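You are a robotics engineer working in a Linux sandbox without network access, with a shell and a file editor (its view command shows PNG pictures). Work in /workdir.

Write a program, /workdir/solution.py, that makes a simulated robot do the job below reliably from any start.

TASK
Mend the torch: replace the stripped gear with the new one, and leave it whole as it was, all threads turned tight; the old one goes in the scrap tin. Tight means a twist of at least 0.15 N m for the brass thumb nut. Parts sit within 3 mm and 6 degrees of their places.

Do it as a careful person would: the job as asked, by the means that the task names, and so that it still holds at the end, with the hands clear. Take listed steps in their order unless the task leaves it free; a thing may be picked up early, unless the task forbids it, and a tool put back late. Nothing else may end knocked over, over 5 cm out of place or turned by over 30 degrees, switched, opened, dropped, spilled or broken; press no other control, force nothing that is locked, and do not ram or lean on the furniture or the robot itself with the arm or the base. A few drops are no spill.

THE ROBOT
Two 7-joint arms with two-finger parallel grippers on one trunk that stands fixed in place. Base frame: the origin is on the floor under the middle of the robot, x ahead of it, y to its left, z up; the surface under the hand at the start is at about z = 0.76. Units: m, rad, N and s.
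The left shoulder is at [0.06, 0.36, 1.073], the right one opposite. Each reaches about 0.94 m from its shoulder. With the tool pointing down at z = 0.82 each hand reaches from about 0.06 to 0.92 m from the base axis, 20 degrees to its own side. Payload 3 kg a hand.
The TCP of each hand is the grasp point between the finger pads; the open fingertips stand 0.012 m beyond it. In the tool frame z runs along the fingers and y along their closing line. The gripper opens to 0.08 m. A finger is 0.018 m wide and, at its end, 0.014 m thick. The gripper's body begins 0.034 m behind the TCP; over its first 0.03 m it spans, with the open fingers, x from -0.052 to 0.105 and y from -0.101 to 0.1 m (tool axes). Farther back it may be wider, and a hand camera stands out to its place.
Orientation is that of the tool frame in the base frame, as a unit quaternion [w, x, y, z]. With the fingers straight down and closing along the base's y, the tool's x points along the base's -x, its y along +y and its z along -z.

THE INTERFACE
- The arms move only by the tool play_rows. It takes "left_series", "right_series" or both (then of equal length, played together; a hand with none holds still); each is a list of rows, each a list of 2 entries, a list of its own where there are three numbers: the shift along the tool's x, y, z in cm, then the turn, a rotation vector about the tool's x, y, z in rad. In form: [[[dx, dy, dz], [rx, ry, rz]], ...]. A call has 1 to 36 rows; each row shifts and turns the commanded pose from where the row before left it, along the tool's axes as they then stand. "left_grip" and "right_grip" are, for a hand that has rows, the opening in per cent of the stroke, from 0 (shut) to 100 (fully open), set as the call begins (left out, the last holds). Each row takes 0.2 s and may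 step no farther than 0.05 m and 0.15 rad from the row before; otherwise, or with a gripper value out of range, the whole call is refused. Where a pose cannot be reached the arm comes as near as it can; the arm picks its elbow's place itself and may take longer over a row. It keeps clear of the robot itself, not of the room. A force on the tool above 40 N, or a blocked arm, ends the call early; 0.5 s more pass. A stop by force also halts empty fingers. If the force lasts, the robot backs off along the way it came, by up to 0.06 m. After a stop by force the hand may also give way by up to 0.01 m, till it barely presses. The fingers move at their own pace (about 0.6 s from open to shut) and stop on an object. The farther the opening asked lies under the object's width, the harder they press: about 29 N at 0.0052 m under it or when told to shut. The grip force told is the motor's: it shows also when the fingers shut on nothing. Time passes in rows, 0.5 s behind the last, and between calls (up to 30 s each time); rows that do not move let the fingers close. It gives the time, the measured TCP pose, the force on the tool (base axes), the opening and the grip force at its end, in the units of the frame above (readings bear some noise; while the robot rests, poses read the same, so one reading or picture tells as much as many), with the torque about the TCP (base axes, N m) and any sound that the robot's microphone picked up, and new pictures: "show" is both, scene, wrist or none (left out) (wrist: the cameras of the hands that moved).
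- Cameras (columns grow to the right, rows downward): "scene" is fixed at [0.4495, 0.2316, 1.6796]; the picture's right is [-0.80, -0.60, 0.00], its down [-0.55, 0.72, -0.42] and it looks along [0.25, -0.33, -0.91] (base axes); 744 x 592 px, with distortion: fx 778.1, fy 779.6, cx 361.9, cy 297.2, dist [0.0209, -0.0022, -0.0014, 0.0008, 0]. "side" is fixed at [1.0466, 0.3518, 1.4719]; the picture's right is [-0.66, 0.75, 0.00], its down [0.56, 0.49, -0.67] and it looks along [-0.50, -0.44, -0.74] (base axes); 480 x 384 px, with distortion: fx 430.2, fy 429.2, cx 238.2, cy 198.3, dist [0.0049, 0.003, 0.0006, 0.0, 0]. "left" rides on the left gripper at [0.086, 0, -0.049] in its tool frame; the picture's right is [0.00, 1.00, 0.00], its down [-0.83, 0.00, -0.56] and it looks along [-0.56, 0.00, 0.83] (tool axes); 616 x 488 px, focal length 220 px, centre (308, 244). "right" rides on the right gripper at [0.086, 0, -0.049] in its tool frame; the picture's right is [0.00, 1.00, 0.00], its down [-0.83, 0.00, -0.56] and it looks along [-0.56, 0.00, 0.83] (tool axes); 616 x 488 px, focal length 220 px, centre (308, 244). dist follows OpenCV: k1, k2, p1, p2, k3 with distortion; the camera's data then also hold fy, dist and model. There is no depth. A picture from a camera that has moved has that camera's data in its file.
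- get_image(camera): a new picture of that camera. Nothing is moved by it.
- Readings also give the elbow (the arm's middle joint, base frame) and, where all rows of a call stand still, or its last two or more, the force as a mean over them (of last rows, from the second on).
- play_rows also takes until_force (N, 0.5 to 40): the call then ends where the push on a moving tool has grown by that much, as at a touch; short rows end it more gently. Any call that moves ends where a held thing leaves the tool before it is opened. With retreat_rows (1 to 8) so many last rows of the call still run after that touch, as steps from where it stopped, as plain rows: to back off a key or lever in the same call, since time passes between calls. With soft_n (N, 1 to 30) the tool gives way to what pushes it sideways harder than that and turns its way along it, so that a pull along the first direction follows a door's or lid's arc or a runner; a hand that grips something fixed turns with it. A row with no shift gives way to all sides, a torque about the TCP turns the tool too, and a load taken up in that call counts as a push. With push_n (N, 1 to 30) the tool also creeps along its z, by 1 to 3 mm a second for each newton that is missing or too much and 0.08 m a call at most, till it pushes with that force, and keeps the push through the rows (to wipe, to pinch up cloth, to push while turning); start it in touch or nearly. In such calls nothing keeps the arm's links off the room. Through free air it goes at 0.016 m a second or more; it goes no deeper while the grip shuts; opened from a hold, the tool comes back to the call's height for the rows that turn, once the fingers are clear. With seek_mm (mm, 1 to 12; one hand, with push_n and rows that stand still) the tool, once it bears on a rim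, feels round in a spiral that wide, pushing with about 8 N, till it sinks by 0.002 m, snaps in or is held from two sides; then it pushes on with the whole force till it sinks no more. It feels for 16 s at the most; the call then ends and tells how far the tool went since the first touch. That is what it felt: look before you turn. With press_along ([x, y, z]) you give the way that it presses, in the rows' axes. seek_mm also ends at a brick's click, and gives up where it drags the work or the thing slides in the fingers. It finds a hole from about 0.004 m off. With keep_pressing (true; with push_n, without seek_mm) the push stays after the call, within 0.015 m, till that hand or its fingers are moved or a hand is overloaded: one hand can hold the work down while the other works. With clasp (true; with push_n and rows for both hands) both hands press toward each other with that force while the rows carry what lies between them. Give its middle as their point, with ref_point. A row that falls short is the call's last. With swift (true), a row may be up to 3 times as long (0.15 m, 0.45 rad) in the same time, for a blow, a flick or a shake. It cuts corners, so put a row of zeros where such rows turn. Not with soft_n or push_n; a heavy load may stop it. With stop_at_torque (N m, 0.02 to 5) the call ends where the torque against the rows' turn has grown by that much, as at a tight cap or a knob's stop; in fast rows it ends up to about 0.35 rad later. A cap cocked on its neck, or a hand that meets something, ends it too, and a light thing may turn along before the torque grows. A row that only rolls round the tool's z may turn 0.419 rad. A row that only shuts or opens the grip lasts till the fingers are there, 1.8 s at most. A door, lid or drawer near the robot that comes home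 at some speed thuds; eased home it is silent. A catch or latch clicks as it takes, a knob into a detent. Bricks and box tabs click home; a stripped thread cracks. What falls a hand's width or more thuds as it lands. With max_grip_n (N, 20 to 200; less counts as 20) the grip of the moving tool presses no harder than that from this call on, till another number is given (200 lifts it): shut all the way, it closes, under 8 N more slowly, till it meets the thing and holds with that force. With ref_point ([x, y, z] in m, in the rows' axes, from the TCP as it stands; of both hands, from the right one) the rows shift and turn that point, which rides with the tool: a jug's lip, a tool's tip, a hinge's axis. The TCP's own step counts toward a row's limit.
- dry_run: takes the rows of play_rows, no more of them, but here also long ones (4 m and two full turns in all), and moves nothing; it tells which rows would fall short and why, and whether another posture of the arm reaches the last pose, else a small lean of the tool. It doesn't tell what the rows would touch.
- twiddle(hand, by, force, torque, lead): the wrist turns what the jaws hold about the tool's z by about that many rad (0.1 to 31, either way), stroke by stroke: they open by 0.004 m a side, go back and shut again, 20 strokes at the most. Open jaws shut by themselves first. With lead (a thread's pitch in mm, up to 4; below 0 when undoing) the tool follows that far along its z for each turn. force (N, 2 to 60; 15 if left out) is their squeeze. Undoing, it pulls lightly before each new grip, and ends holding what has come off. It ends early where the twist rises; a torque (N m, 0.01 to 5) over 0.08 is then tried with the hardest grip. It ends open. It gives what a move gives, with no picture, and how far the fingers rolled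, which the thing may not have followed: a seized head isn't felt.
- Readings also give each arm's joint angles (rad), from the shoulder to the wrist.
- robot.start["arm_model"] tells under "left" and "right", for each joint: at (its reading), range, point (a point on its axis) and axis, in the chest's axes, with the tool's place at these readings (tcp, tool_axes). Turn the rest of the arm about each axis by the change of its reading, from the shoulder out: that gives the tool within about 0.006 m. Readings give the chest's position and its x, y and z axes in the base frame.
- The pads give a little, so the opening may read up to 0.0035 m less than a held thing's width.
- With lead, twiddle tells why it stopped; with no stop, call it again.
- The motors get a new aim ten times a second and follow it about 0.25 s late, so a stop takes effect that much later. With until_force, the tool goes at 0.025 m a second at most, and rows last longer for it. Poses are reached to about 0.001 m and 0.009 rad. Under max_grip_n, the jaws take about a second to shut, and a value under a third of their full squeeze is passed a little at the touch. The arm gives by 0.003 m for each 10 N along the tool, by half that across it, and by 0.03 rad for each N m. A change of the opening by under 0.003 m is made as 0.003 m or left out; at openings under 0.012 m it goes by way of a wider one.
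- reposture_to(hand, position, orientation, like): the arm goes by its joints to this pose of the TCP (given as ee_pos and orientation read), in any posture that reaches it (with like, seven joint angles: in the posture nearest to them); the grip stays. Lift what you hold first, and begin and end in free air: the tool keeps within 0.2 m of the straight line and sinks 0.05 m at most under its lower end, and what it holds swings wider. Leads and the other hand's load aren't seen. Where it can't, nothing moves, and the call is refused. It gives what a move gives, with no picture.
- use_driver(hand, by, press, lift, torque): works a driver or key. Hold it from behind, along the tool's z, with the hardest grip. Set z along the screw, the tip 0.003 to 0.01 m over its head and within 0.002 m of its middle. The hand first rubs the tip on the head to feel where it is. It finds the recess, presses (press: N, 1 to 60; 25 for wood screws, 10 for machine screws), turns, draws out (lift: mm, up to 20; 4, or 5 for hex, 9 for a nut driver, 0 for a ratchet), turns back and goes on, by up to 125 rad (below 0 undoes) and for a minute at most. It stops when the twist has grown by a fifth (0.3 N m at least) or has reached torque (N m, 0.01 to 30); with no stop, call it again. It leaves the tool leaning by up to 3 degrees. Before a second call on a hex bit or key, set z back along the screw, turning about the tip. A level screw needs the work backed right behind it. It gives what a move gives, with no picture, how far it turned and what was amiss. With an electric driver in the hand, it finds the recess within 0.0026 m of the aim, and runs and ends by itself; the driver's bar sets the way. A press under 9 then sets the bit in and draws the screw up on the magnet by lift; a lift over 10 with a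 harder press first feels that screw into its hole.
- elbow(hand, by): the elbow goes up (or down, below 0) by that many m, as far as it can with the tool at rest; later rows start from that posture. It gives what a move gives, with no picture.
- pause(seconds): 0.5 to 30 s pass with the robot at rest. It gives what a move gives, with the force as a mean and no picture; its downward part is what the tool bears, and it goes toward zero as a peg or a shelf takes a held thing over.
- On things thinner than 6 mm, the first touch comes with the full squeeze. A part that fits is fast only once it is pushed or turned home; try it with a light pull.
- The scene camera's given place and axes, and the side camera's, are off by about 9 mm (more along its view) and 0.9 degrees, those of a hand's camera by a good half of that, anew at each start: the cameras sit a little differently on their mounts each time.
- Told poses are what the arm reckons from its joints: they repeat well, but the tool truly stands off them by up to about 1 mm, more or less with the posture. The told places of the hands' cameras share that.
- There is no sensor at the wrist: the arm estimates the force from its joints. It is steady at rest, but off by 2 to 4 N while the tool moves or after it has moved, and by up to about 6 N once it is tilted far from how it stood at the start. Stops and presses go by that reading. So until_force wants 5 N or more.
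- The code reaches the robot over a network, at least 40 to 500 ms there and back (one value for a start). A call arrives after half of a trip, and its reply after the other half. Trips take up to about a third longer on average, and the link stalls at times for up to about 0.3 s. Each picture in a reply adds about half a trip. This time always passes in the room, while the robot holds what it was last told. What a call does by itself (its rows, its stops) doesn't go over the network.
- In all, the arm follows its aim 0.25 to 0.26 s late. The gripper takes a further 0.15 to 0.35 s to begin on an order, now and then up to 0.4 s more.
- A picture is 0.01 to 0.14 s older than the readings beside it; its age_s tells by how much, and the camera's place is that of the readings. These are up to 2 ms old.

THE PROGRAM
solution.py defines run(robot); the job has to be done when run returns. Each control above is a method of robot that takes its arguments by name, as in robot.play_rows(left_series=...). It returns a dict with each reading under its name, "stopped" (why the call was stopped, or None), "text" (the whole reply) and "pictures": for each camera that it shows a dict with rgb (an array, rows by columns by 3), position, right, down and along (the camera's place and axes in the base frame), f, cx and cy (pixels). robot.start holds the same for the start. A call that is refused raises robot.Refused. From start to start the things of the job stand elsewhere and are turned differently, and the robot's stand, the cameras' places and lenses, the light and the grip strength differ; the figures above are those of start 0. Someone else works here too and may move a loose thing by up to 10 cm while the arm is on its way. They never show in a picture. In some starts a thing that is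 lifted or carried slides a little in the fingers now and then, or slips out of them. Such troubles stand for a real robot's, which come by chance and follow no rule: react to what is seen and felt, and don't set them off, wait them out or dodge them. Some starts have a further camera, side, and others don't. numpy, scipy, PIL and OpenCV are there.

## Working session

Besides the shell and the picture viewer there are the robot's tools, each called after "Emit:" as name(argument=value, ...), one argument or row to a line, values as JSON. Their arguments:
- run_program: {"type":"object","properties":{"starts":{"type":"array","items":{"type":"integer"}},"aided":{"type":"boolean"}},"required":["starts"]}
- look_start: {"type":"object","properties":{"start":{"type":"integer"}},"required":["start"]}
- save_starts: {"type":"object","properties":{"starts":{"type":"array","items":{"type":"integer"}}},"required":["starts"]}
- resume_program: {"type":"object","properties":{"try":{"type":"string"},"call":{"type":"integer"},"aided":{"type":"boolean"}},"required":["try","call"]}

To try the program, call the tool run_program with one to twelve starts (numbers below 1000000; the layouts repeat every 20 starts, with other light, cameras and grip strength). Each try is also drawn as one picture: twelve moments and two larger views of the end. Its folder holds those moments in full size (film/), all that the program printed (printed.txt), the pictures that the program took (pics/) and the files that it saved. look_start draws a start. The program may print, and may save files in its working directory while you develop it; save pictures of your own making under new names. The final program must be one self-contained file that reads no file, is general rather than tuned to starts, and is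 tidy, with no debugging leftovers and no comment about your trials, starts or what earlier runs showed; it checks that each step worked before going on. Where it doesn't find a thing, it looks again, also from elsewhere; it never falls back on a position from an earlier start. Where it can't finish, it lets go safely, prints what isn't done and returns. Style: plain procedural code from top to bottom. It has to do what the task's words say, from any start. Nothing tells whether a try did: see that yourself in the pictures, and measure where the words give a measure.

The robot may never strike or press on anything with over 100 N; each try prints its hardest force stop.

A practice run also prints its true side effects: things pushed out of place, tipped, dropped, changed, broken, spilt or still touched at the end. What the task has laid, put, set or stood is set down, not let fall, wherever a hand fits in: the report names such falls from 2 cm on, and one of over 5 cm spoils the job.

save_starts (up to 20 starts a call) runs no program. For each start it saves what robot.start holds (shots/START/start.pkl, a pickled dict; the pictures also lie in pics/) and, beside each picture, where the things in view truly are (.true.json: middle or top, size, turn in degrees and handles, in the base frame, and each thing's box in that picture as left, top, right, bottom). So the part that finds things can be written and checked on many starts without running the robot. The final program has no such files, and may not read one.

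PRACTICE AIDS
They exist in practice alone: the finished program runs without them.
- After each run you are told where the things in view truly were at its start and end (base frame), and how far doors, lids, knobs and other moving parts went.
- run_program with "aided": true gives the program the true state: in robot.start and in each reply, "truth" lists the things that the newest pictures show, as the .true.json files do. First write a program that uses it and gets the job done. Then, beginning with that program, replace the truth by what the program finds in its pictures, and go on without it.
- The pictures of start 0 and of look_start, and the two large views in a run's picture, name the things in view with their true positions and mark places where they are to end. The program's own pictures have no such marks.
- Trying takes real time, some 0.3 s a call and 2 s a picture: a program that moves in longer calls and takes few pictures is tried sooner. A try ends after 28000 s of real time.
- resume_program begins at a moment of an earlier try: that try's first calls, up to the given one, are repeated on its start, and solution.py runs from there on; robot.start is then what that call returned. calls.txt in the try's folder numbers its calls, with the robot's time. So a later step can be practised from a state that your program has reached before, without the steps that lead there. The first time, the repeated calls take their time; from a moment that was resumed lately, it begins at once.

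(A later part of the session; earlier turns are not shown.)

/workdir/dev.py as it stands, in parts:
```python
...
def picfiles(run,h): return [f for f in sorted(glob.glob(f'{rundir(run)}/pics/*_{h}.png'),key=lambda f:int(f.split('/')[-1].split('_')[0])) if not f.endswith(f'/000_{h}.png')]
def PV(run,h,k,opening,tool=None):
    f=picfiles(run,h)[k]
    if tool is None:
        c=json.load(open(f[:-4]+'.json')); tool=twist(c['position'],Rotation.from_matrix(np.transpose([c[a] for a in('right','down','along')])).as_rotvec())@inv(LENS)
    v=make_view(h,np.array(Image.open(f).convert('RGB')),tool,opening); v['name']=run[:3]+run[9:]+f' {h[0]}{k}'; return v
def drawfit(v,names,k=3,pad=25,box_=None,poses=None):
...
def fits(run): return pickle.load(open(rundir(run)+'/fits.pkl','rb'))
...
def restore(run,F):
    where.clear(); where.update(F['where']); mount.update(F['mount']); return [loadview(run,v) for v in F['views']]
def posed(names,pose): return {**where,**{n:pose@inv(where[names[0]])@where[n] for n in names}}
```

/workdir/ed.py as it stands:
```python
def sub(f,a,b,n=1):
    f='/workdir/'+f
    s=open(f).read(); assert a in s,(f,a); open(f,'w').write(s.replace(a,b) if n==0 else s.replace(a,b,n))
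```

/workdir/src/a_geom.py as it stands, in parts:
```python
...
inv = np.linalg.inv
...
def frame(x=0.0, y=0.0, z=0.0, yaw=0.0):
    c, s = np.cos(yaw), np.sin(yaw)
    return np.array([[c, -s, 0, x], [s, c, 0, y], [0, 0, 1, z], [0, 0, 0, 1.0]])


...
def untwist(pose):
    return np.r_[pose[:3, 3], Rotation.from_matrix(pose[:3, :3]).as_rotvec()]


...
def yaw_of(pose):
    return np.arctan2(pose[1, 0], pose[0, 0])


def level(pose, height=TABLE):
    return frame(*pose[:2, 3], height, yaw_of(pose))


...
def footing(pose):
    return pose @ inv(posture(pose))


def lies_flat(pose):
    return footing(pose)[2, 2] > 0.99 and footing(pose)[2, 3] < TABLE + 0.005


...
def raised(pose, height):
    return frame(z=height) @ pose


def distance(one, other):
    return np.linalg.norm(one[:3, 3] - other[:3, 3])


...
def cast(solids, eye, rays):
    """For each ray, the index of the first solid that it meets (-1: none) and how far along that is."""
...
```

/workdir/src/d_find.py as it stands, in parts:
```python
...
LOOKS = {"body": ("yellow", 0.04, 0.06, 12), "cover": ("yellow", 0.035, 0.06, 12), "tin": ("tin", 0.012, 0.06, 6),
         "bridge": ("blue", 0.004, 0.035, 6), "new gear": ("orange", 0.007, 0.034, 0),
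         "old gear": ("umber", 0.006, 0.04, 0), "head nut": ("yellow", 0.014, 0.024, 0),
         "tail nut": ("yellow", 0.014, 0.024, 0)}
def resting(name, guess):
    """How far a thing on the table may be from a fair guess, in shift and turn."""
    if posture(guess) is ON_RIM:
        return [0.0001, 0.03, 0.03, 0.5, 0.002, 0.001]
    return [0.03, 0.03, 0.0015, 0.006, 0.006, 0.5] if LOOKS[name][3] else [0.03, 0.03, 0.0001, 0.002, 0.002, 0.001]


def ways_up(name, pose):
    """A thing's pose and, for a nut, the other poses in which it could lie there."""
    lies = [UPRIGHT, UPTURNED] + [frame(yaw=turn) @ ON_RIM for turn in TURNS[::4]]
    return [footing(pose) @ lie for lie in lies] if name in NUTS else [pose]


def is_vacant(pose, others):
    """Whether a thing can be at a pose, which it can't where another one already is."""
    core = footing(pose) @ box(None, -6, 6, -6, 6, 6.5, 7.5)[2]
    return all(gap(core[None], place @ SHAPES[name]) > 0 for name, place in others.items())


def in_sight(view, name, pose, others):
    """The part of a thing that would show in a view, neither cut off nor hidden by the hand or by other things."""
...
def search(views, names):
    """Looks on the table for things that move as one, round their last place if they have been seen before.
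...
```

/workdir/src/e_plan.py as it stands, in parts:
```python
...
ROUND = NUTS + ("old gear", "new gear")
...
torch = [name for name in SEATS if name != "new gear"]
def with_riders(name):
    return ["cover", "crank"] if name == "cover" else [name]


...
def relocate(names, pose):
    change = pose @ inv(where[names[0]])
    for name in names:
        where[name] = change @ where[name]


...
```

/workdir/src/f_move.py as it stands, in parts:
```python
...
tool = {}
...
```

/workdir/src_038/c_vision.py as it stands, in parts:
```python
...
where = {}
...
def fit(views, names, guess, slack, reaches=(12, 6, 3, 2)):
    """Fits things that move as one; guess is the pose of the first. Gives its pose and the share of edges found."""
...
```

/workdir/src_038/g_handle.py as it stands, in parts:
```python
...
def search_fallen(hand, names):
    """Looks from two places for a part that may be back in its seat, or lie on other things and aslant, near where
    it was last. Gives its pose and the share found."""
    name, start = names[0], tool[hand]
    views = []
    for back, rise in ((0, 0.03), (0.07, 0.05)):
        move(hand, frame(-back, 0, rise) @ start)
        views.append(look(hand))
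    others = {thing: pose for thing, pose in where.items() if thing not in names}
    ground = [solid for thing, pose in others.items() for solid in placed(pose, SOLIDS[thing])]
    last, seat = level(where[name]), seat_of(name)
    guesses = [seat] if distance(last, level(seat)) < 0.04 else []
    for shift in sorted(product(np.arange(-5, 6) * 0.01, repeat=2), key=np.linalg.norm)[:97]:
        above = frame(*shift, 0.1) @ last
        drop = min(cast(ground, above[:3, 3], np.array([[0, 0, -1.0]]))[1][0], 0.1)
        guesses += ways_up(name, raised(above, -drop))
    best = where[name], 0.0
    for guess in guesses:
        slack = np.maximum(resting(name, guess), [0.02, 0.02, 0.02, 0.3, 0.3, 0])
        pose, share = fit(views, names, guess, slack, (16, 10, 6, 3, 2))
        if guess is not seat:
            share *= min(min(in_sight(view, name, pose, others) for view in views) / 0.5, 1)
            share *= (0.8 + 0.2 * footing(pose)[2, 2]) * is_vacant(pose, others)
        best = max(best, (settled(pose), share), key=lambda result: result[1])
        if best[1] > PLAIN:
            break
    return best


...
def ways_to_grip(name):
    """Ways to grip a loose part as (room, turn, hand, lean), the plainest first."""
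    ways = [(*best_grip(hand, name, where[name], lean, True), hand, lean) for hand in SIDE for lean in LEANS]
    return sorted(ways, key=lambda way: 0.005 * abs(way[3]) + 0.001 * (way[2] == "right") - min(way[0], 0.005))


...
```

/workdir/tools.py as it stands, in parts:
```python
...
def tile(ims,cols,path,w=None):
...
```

```bash
cd /workdir && grep "^ck" runs/039_start97/log.txt | tail -2; grep -v EXTRA runs/039_start97/log.txt | tail -62 | cut -c1-160 | grep -v "> search"
```

```text
ck5 slide_torch  call 163 t=306 real=404
ck6 take_nut_off head nut call 240 t=450 real=589
    < free_spot [0.0100, (609.2 407.8 760.0 y0.0)] 1s
    > set_down left head nut (609.2 407.8 760.0 y0.0)
      #236 [443] l n=17   (609.7 407.7 807.4 y0.2) F=[0.9, 1.6, 1.6] Tz=-0.01 w=0.0238 g=39.1 q=[ 0.9  0.8 -0.9  2.1  1.   0.7 -0.7]  
      look@237 held head nut  w=0.0238
      fit@237 head nut q=0.94 (609.9 407.4 789.4 y0.1) d=[ 0.  -0.  -0.7  0.1  8.2  0. ] 
      #238 [446] l n=8  {'until_force': 7} (609.5 408.2 777.8 y-0.3) F=[-0.5, -1.0, 0.5] Tz=0.13 w=0.0238 g=38.4 STOP: stopped in row 8 (left hand): the force o
      #239 [448] l n=1 0.032  (609.5 408.2 777.8 y-0.3) F=[-0.1, -0.8, 0.1] Tz=0.1 w=0.0319 g=0.1  
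      #240 [450] l n=5   (609.1 407.9 827.7 y-0.3) F=[1.4, -0.3, 0.5] Tz=0.02 w=0.0319 g=0.0  
    < set_down True 14s
< take_nut_off None 185s
ck6 take_nut_off head nut call 240 t=450 real=589
> take_out cover
  > park cover (590.2 128.9 760.1 y-66.9) [arr, arr, arr]
    > pick cover
      > grasp left cover
        #241 [453] l n=13 0.028  (588.9 132.6 877.3 y-66.7) F=[0.6, 2.3, 0.6] Tz=0.03 w=0.0277 g=0.1 q=[ 1.2  0.5 -0.8  2.1  0.6  0.8 -1.2]  
        > find left cover
          fit@242 body q=0.81 (590.7 129.9 760.4 y-66.6) d=[-0.8  0.8  0.4  4.2  2.2  4.8] 
          fit@242 body q=0.80 (590.7 129.9 760.4 y-66.6) d=[-0.8  0.8  0.4  3.8  2.6  4.7] 
        < find True 1s
        #243 [455] l n=3   (589.0 133.8 857.0 y-66.5) F=[0.3, 0.8, 1.7] Tz=0.24 w=0.0277 g=0.1  
        #244 [457] l n=8  {'until_force': 7} (589.3 133.6 827.1 y-66.5) F=[0.3, -0.9, 0.4] Tz=0.16 w=0.0277 g=0.0  
        #245 [458] l n=1 0 {'max_grip_n': 36} (589.1 133.3 827.2 y-66.9) F=[0.7, -2.2, -0.6] Tz=0.22 w=0.0133 g=38.6  
      < grasp True 7s
      > lift left cover
        #246 [462] l n=14   (589.3 133.9 890.9 y-66.9) F=[-1.1, -0.7, -1.4] Tz=-0.09 w=0.0133 g=39.5 q=[ 1.2  0.5 -0.9  2.1  0.6  0.8 -1.1]  
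        look@247 held cover  w=0.0133
        fit@247 cover q=0.90 (590.1 130.6 835.6 y-66.7) d=[-0.7  0.1 -0.4 -0.2  2.4 -0.9] 
      < lift True 8s
    > free_spot left cover (590.2 128.9 760.1 y-66.9)
    < free_spot [0.0100, (608.5 -212.2 760.0 y-90.0)] 1s
    > set_down left cover (608.5 -212.2 760.0 y-90.0)
      #248 [466] l n=22   (594.2 51.0 891.2 y-78.2) F=[2.4, -0.9, 0.8] Tz=0.09 w=0.0 g=30.4 q=[ 1.3  0.6 -0.8  1.9  0.6  0.8 -1.2] STOP: stopped in row 6 (left 
      look@249 held cover  w=0.0
      #250 [468] l n=1 0.028  (594.1 51.3 891.2 y-78.2) F=[1.7, 0.2, 0.6] Tz=0.06 w=0.0281 g=0.2  
      > find left cover
          #251 [469] l n=2   (593.9 51.1 921.3 y-78.2) F=[0.3, -0.4, -1.0] Tz=-0.2 w=0.0281 g=0.1  
          #253 [471] l n=4   (523.5 51.5 940.7 y-78.2) F=[0.7, 0.8, 0.9] Tz=-0.08 w=0.0281 g=0.1  
        < search_fallen [(608.8 98.3 780.6 y-83.0 T8), 0.1630] 16s
        #255 [487] l n=14   (563.8 48.6 1000.3 y-0.0) F=[0.3, 1.2, -1.3] Tz=-0.01 w=0.0281 g=0.2 q=[ 1.6  0.5 -1.2  2.   0.5  1.   0.2]  
        < search [(547.8 102.1 762.2 y133.7), 0.3268] 6s
        #257 [495] l n=6   (533.2 148.7 999.5 y-0.1) F=[1.1, 0.4, 1.5] Tz=0.12 w=0.0281 g=0.0  
        < search [(648.9 43.2 759.9 y160.6), 0.2376] 6s
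        #259 [505] l n=10   (534.0 -51.6 1000.3 y0.3) F=[-1.0, -0.6, 1.6] Tz=-0.09 w=0.0281 g=0.1 q=[ 1.6  0.6 -1.1  1.8  0.6  1.1  0.4]  
        < search [(543.9 122.2 761.2 y134.3), 0.3525] 8s
        #261 [516] l n=14   (534.1 267.7 1000.0 y0.3) F=[1.1, -0.7, 0.4] Tz=0.1 w=0.0281 g=0.1 q=[ 2.1  0.3 -1.9  2.4  0.4  0.9 -0.1]  
        < search [(654.8 25.0 760.3 y20.9), 0.2492] 6s
        #263 [527] l n=18   (530.2 -172.1 999.7 y-0.2) F=[0.0, 0.5, 2.1] Tz=0.01 w=0.0281 g=0.1 q=[ 1.5  0.8 -0.9  1.4  0.6  1.3  0.5]  
        < search [(526.7 154.1 761.0 y135.3), 0.5843] 8s
        #265 [538] l n=10   (604.3 47.8 1001.0 y-0.2) F=[0.5, 1.1, -0.5] Tz=-0.28 w=0.0281 g=0.1 q=[ 1.5  0.6 -1.1  1.8  0.6  1.1  0.2]  
        < search [(545.8 99.2 759.7 y133.9), 0.3649] 6s
#267 [546] l n=1 0.0361  (604.3 47.7 1001.0 y-0.2) F=[0.6, 1.0, -0.5] Tz=-0.25 w=0.036 g=0.1  
#268 [550] l n=18   (449.2 450.1 1029.8 y-0.2) F=[-1.3, 0.2, -1.3] Tz=-0.01 w=0.036 g=0.1 q=[ 2.2  0.5 -2.4  2.6  0.4  1.  -0.5]  
#269 [551] r n=1 0.0316  (450.0 -450.1 1030.5 y0.0) F=[0.4, 0.1, -0.2] Tz=-0.13 w=0.0317 g=0.0  
#270 [552] r n=4   (450.0 -450.1 1030.5 y0.0) F=[0.4, 0.1, -0.2] Tz=-0.14 w=0.0317 g=0.0  
```

View /workdir/runs/039_start97/film.png

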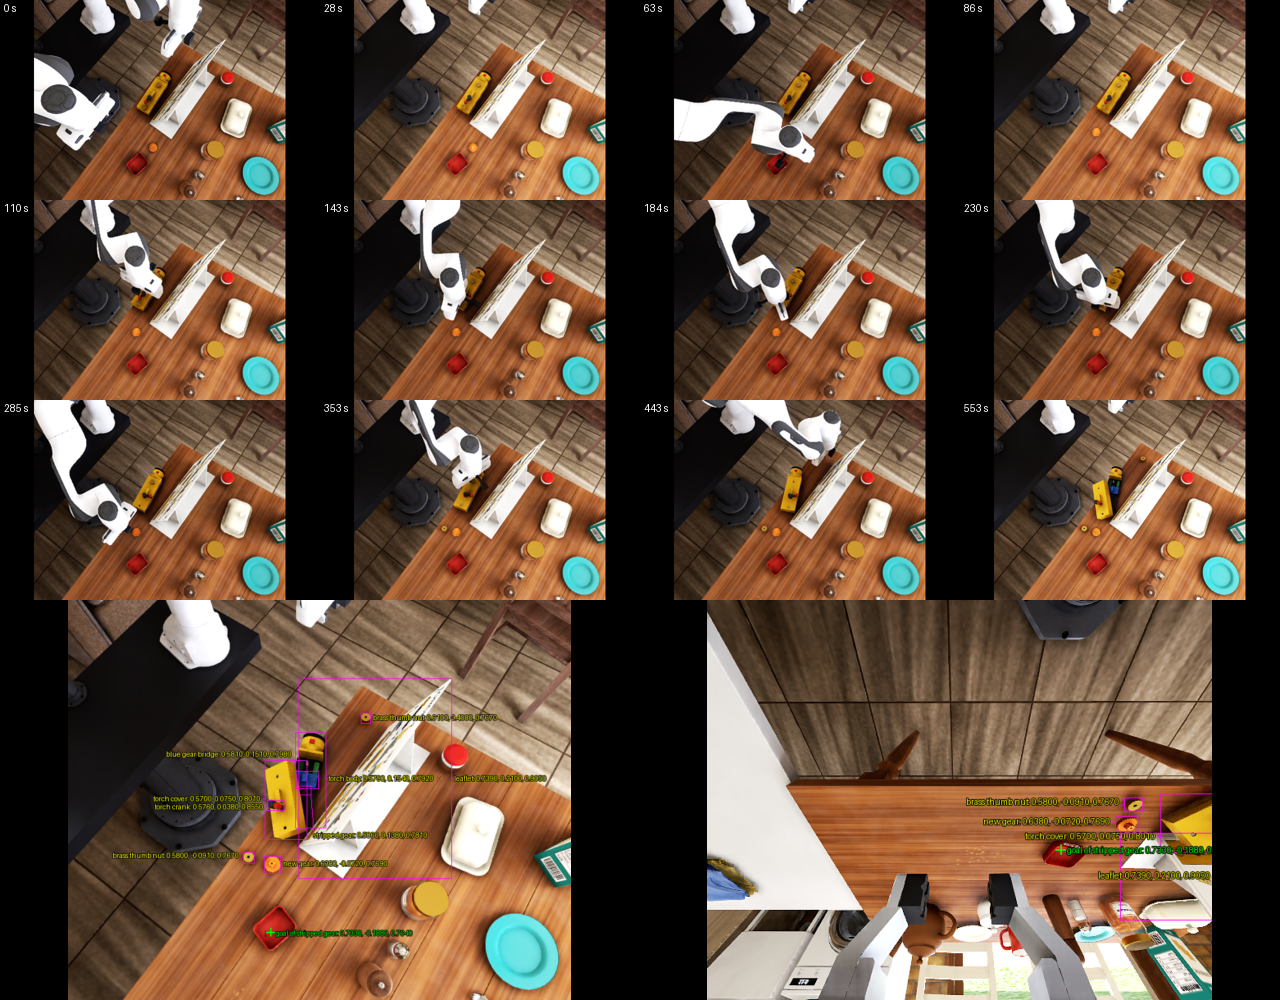

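```bash
cd /workdir && grep -n "free_spot\|new gear\|> set_down" runs/039_start89/log.txt | cut -c1-150 | head -50; python3 - <<'EOF'
import pickle,numpy as np
c=pickle.load(open('/workdir/runs/039_start89/ck8.pkl','rb'))
for k,v in c['where'].items(): print(k,(v[:3,3]*1e3).round())
EOF
```

```text
31:  > search [view, view, view, view, view] [new gear]
38:  > bring_near new gear (681.8 56.9 760.0 y0.0) [arr]
39:    > free_spot left new gear (681.8 56.9 760.0 y0.0) 0.0000 0.1000 [arr]
40:    < free_spot [0.0083, (678.4 -0.8 760.0 y0.0)] 3s
41:    > grasp left new gear 0.0000 0.1000
43:      > find left new gear
44:        fit@22 new gear q=0.91 (680.6 57.4 760.0 y0.0) d=[-1.2  0.4  0.  -0.2 -0.4  0. ] 
45:        fit@22 new gear q=0.91 (680.6 57.2 760.0 y0.0) d=[-1.3  0.2  0.  -0.1 -0.4  0. ] 
51:    > lift left new gear
53:      look@27 held new gear  w=0.0115
54:      fit@27 new gear q=0.65 (680.7 57.7 780.4 y-0.0) d=[ 0.  -0.   0.6  0.1  3.2  0. ] 
56:    > set_down left new gear (678.4 -0.8 760.0 y0.0)
58:      look@29 held new gear  w=0.0115
59:      fit@29 new gear q=0.70 (678.5 -1.1 790.4 y0.0) d=[ 0.   0.   0.  -0.   3.5 -0. ] 
224:  > free_spot left cover (751.2 129.2 760.4 y-95.5)
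225:  < free_spot [0.0091, (754.1 339.0 760.0 y180.0)] 1s
226:  > free_spot left bridge (751.2 129.2 760.4 y-95.5)
227:  < free_spot [0.0100, (678.7 139.2 760.0 y180.0)] 0s
228:  > free_spot left old gear (795.1 -50.2 759.9 y75.3)
229:  < free_spot [0.0100, (708.2 -60.9 760.0 y-60.0)] 0s
232:    > free_spot left tail nut (743.9 50.4 852.6 y61.3)
233:    < free_spot [0.0090, (678.1 -100.8 760.0 y30.0)] 1s
234:    > set_down left tail nut (678.1 -100.8 760.0 y30.0)
334:  > free_spot left cover (756.3 132.5 760.1 y-91.4)
335:  < free_spot [0.0091, (754.1 339.0 760.0 y180.0)] 1s
336:  > free_spot left bridge (756.3 132.5 760.1 y-91.4)
337:  < free_spot [0.0100, (678.7 139.2 760.0 y180.0)] 0s
338:  > free_spot left old gear (795.1 -50.2 759.9 y75.3)
339:  < free_spot [0.0092, (708.2 -60.9 760.0 y-90.0)] 0s
342:    > free_spot left head nut (757.0 191.9 852.1 y72.2)
343:    < free_spot [0.0100, (739.3 419.0 760.0 y60.0)] 1s
344:    > set_down left head nut (739.3 419.0 760.0 y60.0)
372:    > free_spot left cover (756.3 132.5 760.1 y-91.4)
373:    < free_spot [0.0091, (754.1 339.0 760.0 y180.0)] 1s
374:    > set_down left cover (754.1 339.0 760.0 y180.0)
402:    > free_spot left bridge (756.8 133.6 760.6 y-91.3)
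403:    < free_spot [0.0100, (678.7 139.2 760.0 y180.0)] 1s
404:    > set_down left bridge (678.7 139.2 760.0 y180.0)
433:    > free_spot left old gear (795.1 -50.2 759.9 y75.3)
434:    < free_spot [0.0088, (708.2 -60.9 760.0 y-150.0)] 0s
435:    > set_down left old gear (708.2 -60.9 760.0 y-150.0)
441:> free_spot left old gear (709.1 -61.4 776.4 y-150.1)
442:< free_spot [0.0088, (708.2 -60.9 760.0 y-150.0)] 0s
443:> set_down left old gear (708.2 -60.9 760.0 y-150.0)
body [757. 133. 760.]
old gear [757. 142. 772.]
bridge [679. 139. 760.]
cover [755. 338. 760.]
crank [728. 339. 760.]
head nut [740. 419. 761.]
tail nut [ 679. -101.  761.]
table [635. 549. 760.]
leaflet [862. 176. 764.]
tin [795. -50. 760.]
new gear [679.  -2. 761.]
```

View /workdir/runs/039_start89/film.png

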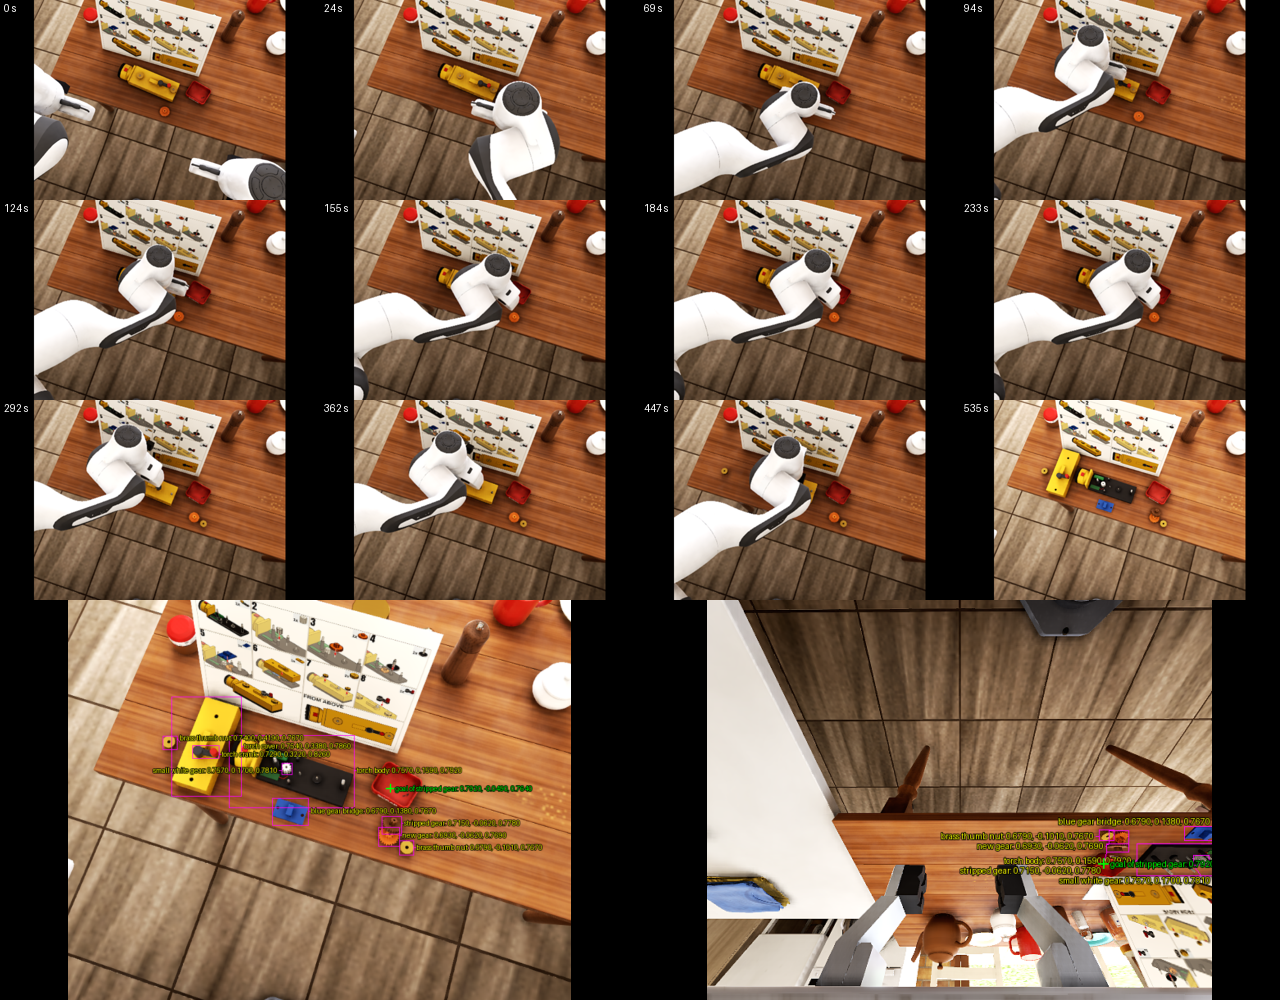

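```bash
cd /workdir && cat > t24.py <<'EOF'
from dev import *
run='039_start97'
F=[F for F in fits(run) if F['views'][-1]['call']==247][0]
restore(run,F)
for n in ('cover','crank','head nut','tail nut'): torch.remove(n)
relocate(['cover','crank'],frame(.594,.048,.836,np.radians(-78)))
n=len(picfiles(run,'left'))
V=[PV(run,'left',k,.028) for k in range(n-8,n)]
def pp(p): return f"{p[:3,3]*1e3} yaw {np.degrees(yaw_of(p)):.0f} tilt {np.degrees(untwist(inv(level(p))@p)[3:5])}"
ims=[]
for v in V:
    r=[]
    t=time.time()
    for dx,dy,yaw in product((-.02,0,.02),(-.02,0,.02),(-76,-61,-46,-31,-16)):
        p,s=fit([v],['cover','crank'],frame(.57+dx,.075+dy,.775,np.radians(yaw)),[.03,.03,.02,.3,.3,.5],(24,16,10,6,3,2))
        r.append((s,p,(dx,dy,yaw)))
    r.sort(key=lambda x:-x[0]); s,p,_=r[0]
    print(v['name'],pp(p),round(s,2),'n good',sum(x[0]>s-.08 for x in r),[x[2][2] for x in r if x[0]>s-.08],'%.2fs'%((time.time()-t)/45))
    ims.append(cv2.resize(drawfit(v,['cover','crank'],k=1,box_=(0,0,616,488),poses=posed(['cover','crank'],p)),(400,317)))
tile(ims,4,'v/a.png')
EOF
OMP_NUM_THREADS=1 python3 t24.py
```

```text
03997 l53 [579.9   82.4  777.89] yaw -46 tilt [30.43 -1.27] 0.7 n good 7 [-31, -46, -46, -61, -61, -61, -46] 0.16s
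03997 l54 [579.95  82.91 778.3 ] yaw -46 tilt [31.05 -1.26] 0.7 n good 12 [-61, -46, -61, -61, -31, -31, -61, -46, -46, -46, -46, -61] 0.11s
03997 l55 [580.08  83.07 778.22] yaw -46 tilt [32.4 -1.7] 0.75 n good 11 [-31, -61, -46, -46, -61, -46, -61, -31, -46, -31, -16] 0.08s
03997 l56 [580.37  83.81 778.57] yaw -46 tilt [33.14 -2.07] 0.69 n good 9 [-16, -76, -61, -46, -31, -76, -31, -61, -76] 0.10s
03997 l57 [580.85  82.9  782.37] yaw -48 tilt [35.62 -3.3 ] 0.72 n good 21 [-46, -76, -61, -46, -76, -61, -61, -61, -31, -61, -61, -31, -16, -46, -46, -31, -31, -16, -76, -46, -76] 0.11s
03997 l58 [580.19  83.1  776.89] yaw -46 tilt [30.27 -1.17] 0.72 n good 18 [-46, -61, -61, -46, -31, -61, -61, -31, -46, -31, -31, -76, -61, -16, -31, -46, -31, -46] 0.10s
03997 l59 [584.65  92.59 776.05] yaw -42 tilt [40.4   2.41] 0.7 n good 9 [-46, -31, -31, -61, -46, -61, -16, -46, -46] 0.10s
03997 l60 [579.83  83.35 778.64] yaw -46 tilt [31.88 -1.68] 0.75 n good 3 [-61, -61, -76] 0.11s
```

View /workdir/v/a.png

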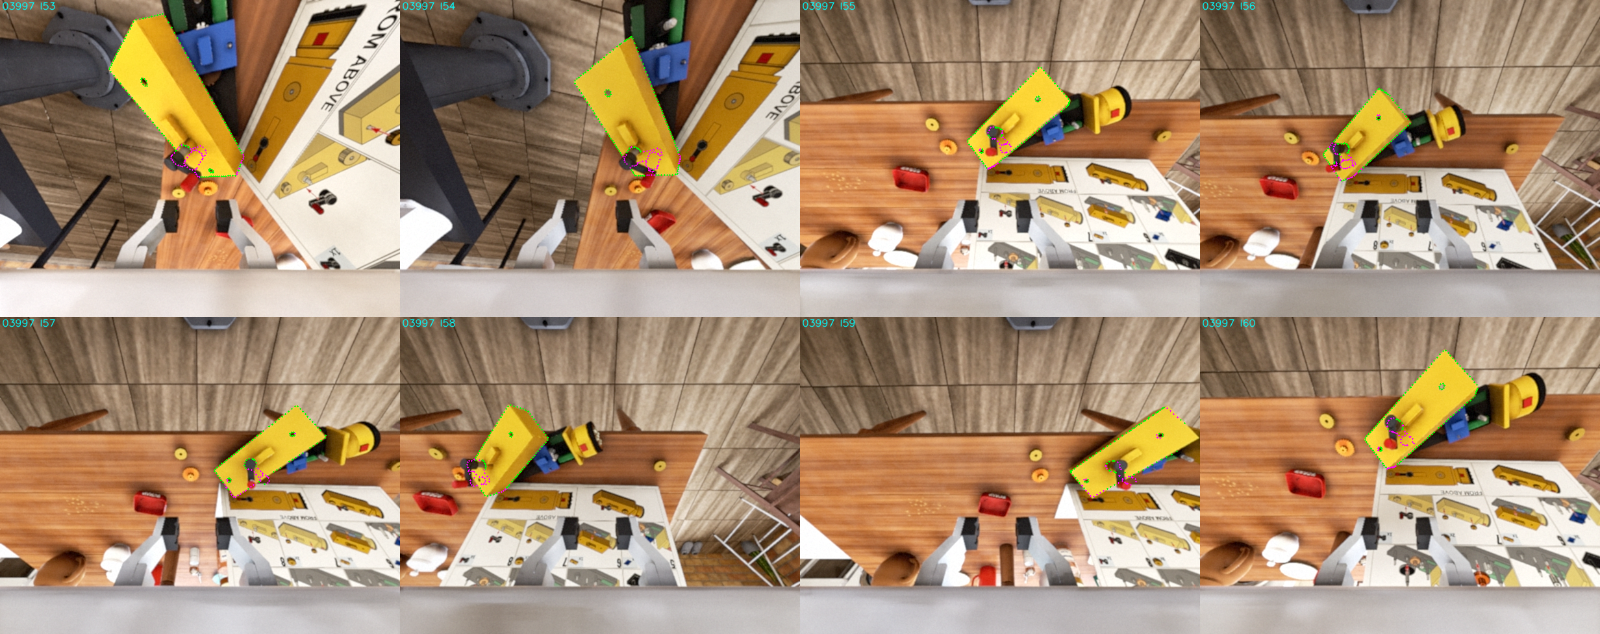

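```bash
cd /workdir && python3 - <<'EOF'
from ed import sub
sub('src/g_handle.py','''    guesses = [seat] if distance(last, level(seat)) < 0.04 else []
    for shift in sorted(product(np.arange(-5, 6) * 0.01, repeat=2), key=np.linalg.norm)[:97]:
        above = frame(*shift, 0.1) @ last
        drop = min(cast(ground, above[:3, 3], np.array([[0, 0, -1.0]]))[1][0], 0.1)
        guesses += ways_up(name, raised(above, -drop))
    best = where[name], 0.0
    for guess in guesses:
        slack = np.maximum(resting(name, guess), [0.02, 0.02, 0.02, 0.3, 0.3, 0])
        pose, share = fit(views, names, guess, slack, (16, 10, 6, 3, 2))
        if guess is not seat:
            share *= min(min(in_sight(view, name, pose, others) for view in views) / 0.5, 1)
            share *= (0.8 + 0.2 * footing(pose)[2, 2]) * is_vacant(pose, others)
''','''    guesses = [seat] if distance(last, level(seat)) < 0.04 else []
    shifts = sorted(product(np.arange(-5, 6) * max(LOOKS[name][2] / 3, 0.01), repeat=2), key=np.linalg.norm)
    for shift, turn in product(shifts[:97], [0]) if name in ROUND else product(shifts[:61], [0, -0.4, 0.4, -0.8, 0.8]):
        above = frame(*shift, 0.1) @ last @ frame(yaw=turn)
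        drop = min(cast(ground, above[:3, 3], np.array([[0, 0, -1.0]]))[1][0], 0.1)
        guesses += ways_up(name, raised(above, -drop))
    best = where[name], 0.0
    for guess in guesses:
        slack = np.maximum(resting(name, guess), [0.02, 0.02, 0.02, 0.3, 0.3, 0])
        pose, share = fit(views, [name], guess, slack, (24, 16, 10, 6, 3, 2)[name in ROUND:])
        if guess is not seat:
            share *= min(min(in_sight(view, name, pose, others) for view in views) / 0.5, 1)
            share *= (0.8 + 0.2 * footing(pose)[2, 2]) * (name == "cover" or is_vacant(pose, others))
''')
EOF
cat > t25.py <<'EOF'
from dev import *
import dev
run='039_start97'
F=[F for F in fits(run) if F['views'][-1]['call']==247][0]
restore(run,F)
for n in ('cover','crank','head nut','tail nut'): torch.remove(n)
n=len(picfiles(run,'left'))
V=[PV(run,'left',k,.028) for k in range(n-8,n)]
def pp(p): return f"{p[:3,3]*1e3} yaw {np.degrees(yaw_of(p)):.0f} tilt {np.degrees(untwist(inv(level(p))@p)[3:5])}"
for x,y,a in ((.594,.048,-78),(.62,.02,-95),(.56,.15,-10),(.6,.1,-46)):
    relocate(['cover','crank'],frame(x,y,.836,np.radians(a)))
    it=iter(V[:2])
    dev.move=lambda *a,**k:None; dev.look=lambda h:next(it); tool['left']=V[0]['tool']
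    t=time.time(); p,s=search_fallen('left',['cover','crank']); print('fallen',pp(p),round(s,2),round(time.time()-t))
relocate(['cover','crank'],p)
for w in ways_to_grip('cover')[:4]: print(w)
EOF
OMP_NUM_THREADS=1 python3 t25.py
```

```text
fallen [579.99  82.68 778.16] yaw -46 tilt [30.78 -1.29] 0.83 3
fallen [579.99  82.69 778.2 ] yaw -46 tilt [30.82 -1.27] 0.83 23
fallen [579.97  82.66 778.12] yaw -46 tilt [30.76 -1.31] 0.84 44
fallen [580.    82.69 778.34] yaw -46 tilt [30.52 -1.41] 0.82 3
(np.float64(0.019998957727507587), np.float64(0.0), 'left', np.float64(0.0))
(np.float64(0.019988794586025316), np.float64(0.0), 'left', np.float64(-0.1))
(np.float64(0.019990834736532383), np.float64(0.0), 'left', np.float64(0.1))
(np.float64(0.01997852401841336), np.float64(0.0), 'left', np.float64(-0.2))
```

```bash
cd /workdir && cat > t26.py <<'EOF'
# false alarms of a stock check in set_down / lift views
from dev import *
import re
rows=[]
for run in [os.path.basename(d) for d in sorted(glob.glob('runs/039_*'))]:
    L=open(f'runs/{run}/log.txt').read().split('\n')
    calls=[]
    for i,l in enumerate(L):
        m=re.search(r'> set_down (\w+) ([a-z ]+) \(',l)
        if m:
            c=[re.search(r'look@(\d+) held',x) for x in L[i:i+12]]; c=[int(x[1]) for x in c if x]
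            if c: calls.append((c[0],m[2]))
    Fs=fits(run)
    for c,load in calls:
        F=[F for F in Fs if F['views'][-1]['call']==c]
        if not F: continue
        v=restore(run,F[0])[0]
        for name in LOOKS:
            if name in ('body',load) or name not in where or not lies_flat(where[name]): continue
            d=distance(level(where[name]),level(where[load]))
            if d>.25: continue
            others={n:p for n,p in where.items() if n not in (*with_riders(name),'table')}
            s=in_sight(v,name,where[name],others)
            p,q=fit([v],with_riders(name),where[name],resting(name,where[name]),(6,3,2))
            rows.append((run[4:],c,load,name,round(d*1e3),round(s,2),round(q,2),round(distance(p,where[name])*1e3,1)))
print(len(rows),'near(<.16):',sum(r[4]<160 for r in rows),'of them in sight>.7:',sum(r[4]<160 and r[5]>.7 for r in rows))
for r in rows:
    if r[5]>.6 and (r[6]<.55 or r[7]>4): print(r)
print('hidden near'); 
for r in rows:
    if r[5]<=.7 and r[4]<160: print(r)
EOF
OMP_NUM_THREADS=1 python3 t26.py | sed 's/np.float64//g'
```

```text
131 near(<.16): 90 of them in sight>.7: 65
('start85', 117, 'tail nut', 'tin', 153, (0.82), (0.6), (5.6))
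('start86', 209, 'bridge', 'tail nut', 163, (1.0), (1.0), (4.2))
('start89', 129, 'tail nut', 'new gear', 100, (1.0), (0.03), (5.0))
('start89', 230, 'bridge', 'new gear', 141, (1.0), (0.0), (0.0))
('start89', 242, 'old gear', 'tin', 86, (0.79), (0.38), (1.1))
('start89', 242, 'old gear', 'new gear', 67, (1.0), (0.02), (5.9))
('start89', 246, 'old gear', 'tin', 88, (0.79), (0.45), (1.1))
('start89', 246, 'old gear', 'new gear', 66, (1.0), (0.03), (11.5))
hidden near
('start83', 223, 'old gear', 'cover', 140, (0.34), (0.99), (0.8))
('start83', 223, 'old gear', 'tin', 120, (0.48), (0.95), (0.6))
('start84', 121, 'tail nut', 'tin', 124, (0.46), (0.52), (1.3))
('start84', 234, 'old gear', 'tin', 97, (0.62), (0.88), (2.9))
('start85', 206, 'cover', 'head nut', 74, (0.25), (1.0), (1.7))
('start85', 233, 'old gear', 'new gear', 130, (0.47), (0.72), (0.5))
('start85', 233, 'old gear', 'tail nut', 149, (0.0), 0.0, (0.0))
('start88', 117, 'tail nut', 'tin', 159, (0.17), (0.25), (4.5))
('start88', 218, 'bridge', 'cover', 135, (0.34), (0.7), (1.4))
('start88', 230, 'old gear', 'tin', 99, (0.59), (0.74), (4.9))
('start88', 230, 'old gear', 'tail nut', 128, (0.68), (1.0), (1.2))
('start89', 29, 'new gear', 'tin', 127, (0.52), (0.78), (3.1))
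('start89', 129, 'tail nut', 'tin', 128, (0.53), (0.76), (4.3))
('start89', 242, 'old gear', 'tail nut', 51, (0.0), 0.0, (0.0))
('start89', 246, 'old gear', 'tail nut', 50, (0.0), 0.0, (0.0))
('start90', 157, 'tail nut', 'new gear', 63, (0.41), (0.97), (4.4))
('start90', 246, 'cover', 'head nut', 68, (0.25), (1.0), (2.2))
('start90', 258, 'bridge', 'new gear', 134, (0.53), (0.91), (5.8))
('start93', 225, 'old gear', 'tail nut', 156, (0.0), 0.0, (0.0))
('start96', 31, 'new gear', 'tin', 137, (0.44), (0.96), (3.5))
('start96', 223, 'cover', 'head nut', 80, (0.69), (1.0), (1.0))
('start97', 31, 'new gear', 'tin', 151, (0.25), (0.4), (0.7))
('start97', 151, 'tail nut', 'new gear', 62, (0.09), 0.0, (0.0))
('start99', 129, 'tail nut', 'tin', 78, (0.52), (0.8), (0.7))
('start99', 218, 'cover', 'head nut', 97, (0.24), (1.0), (1.0))
```

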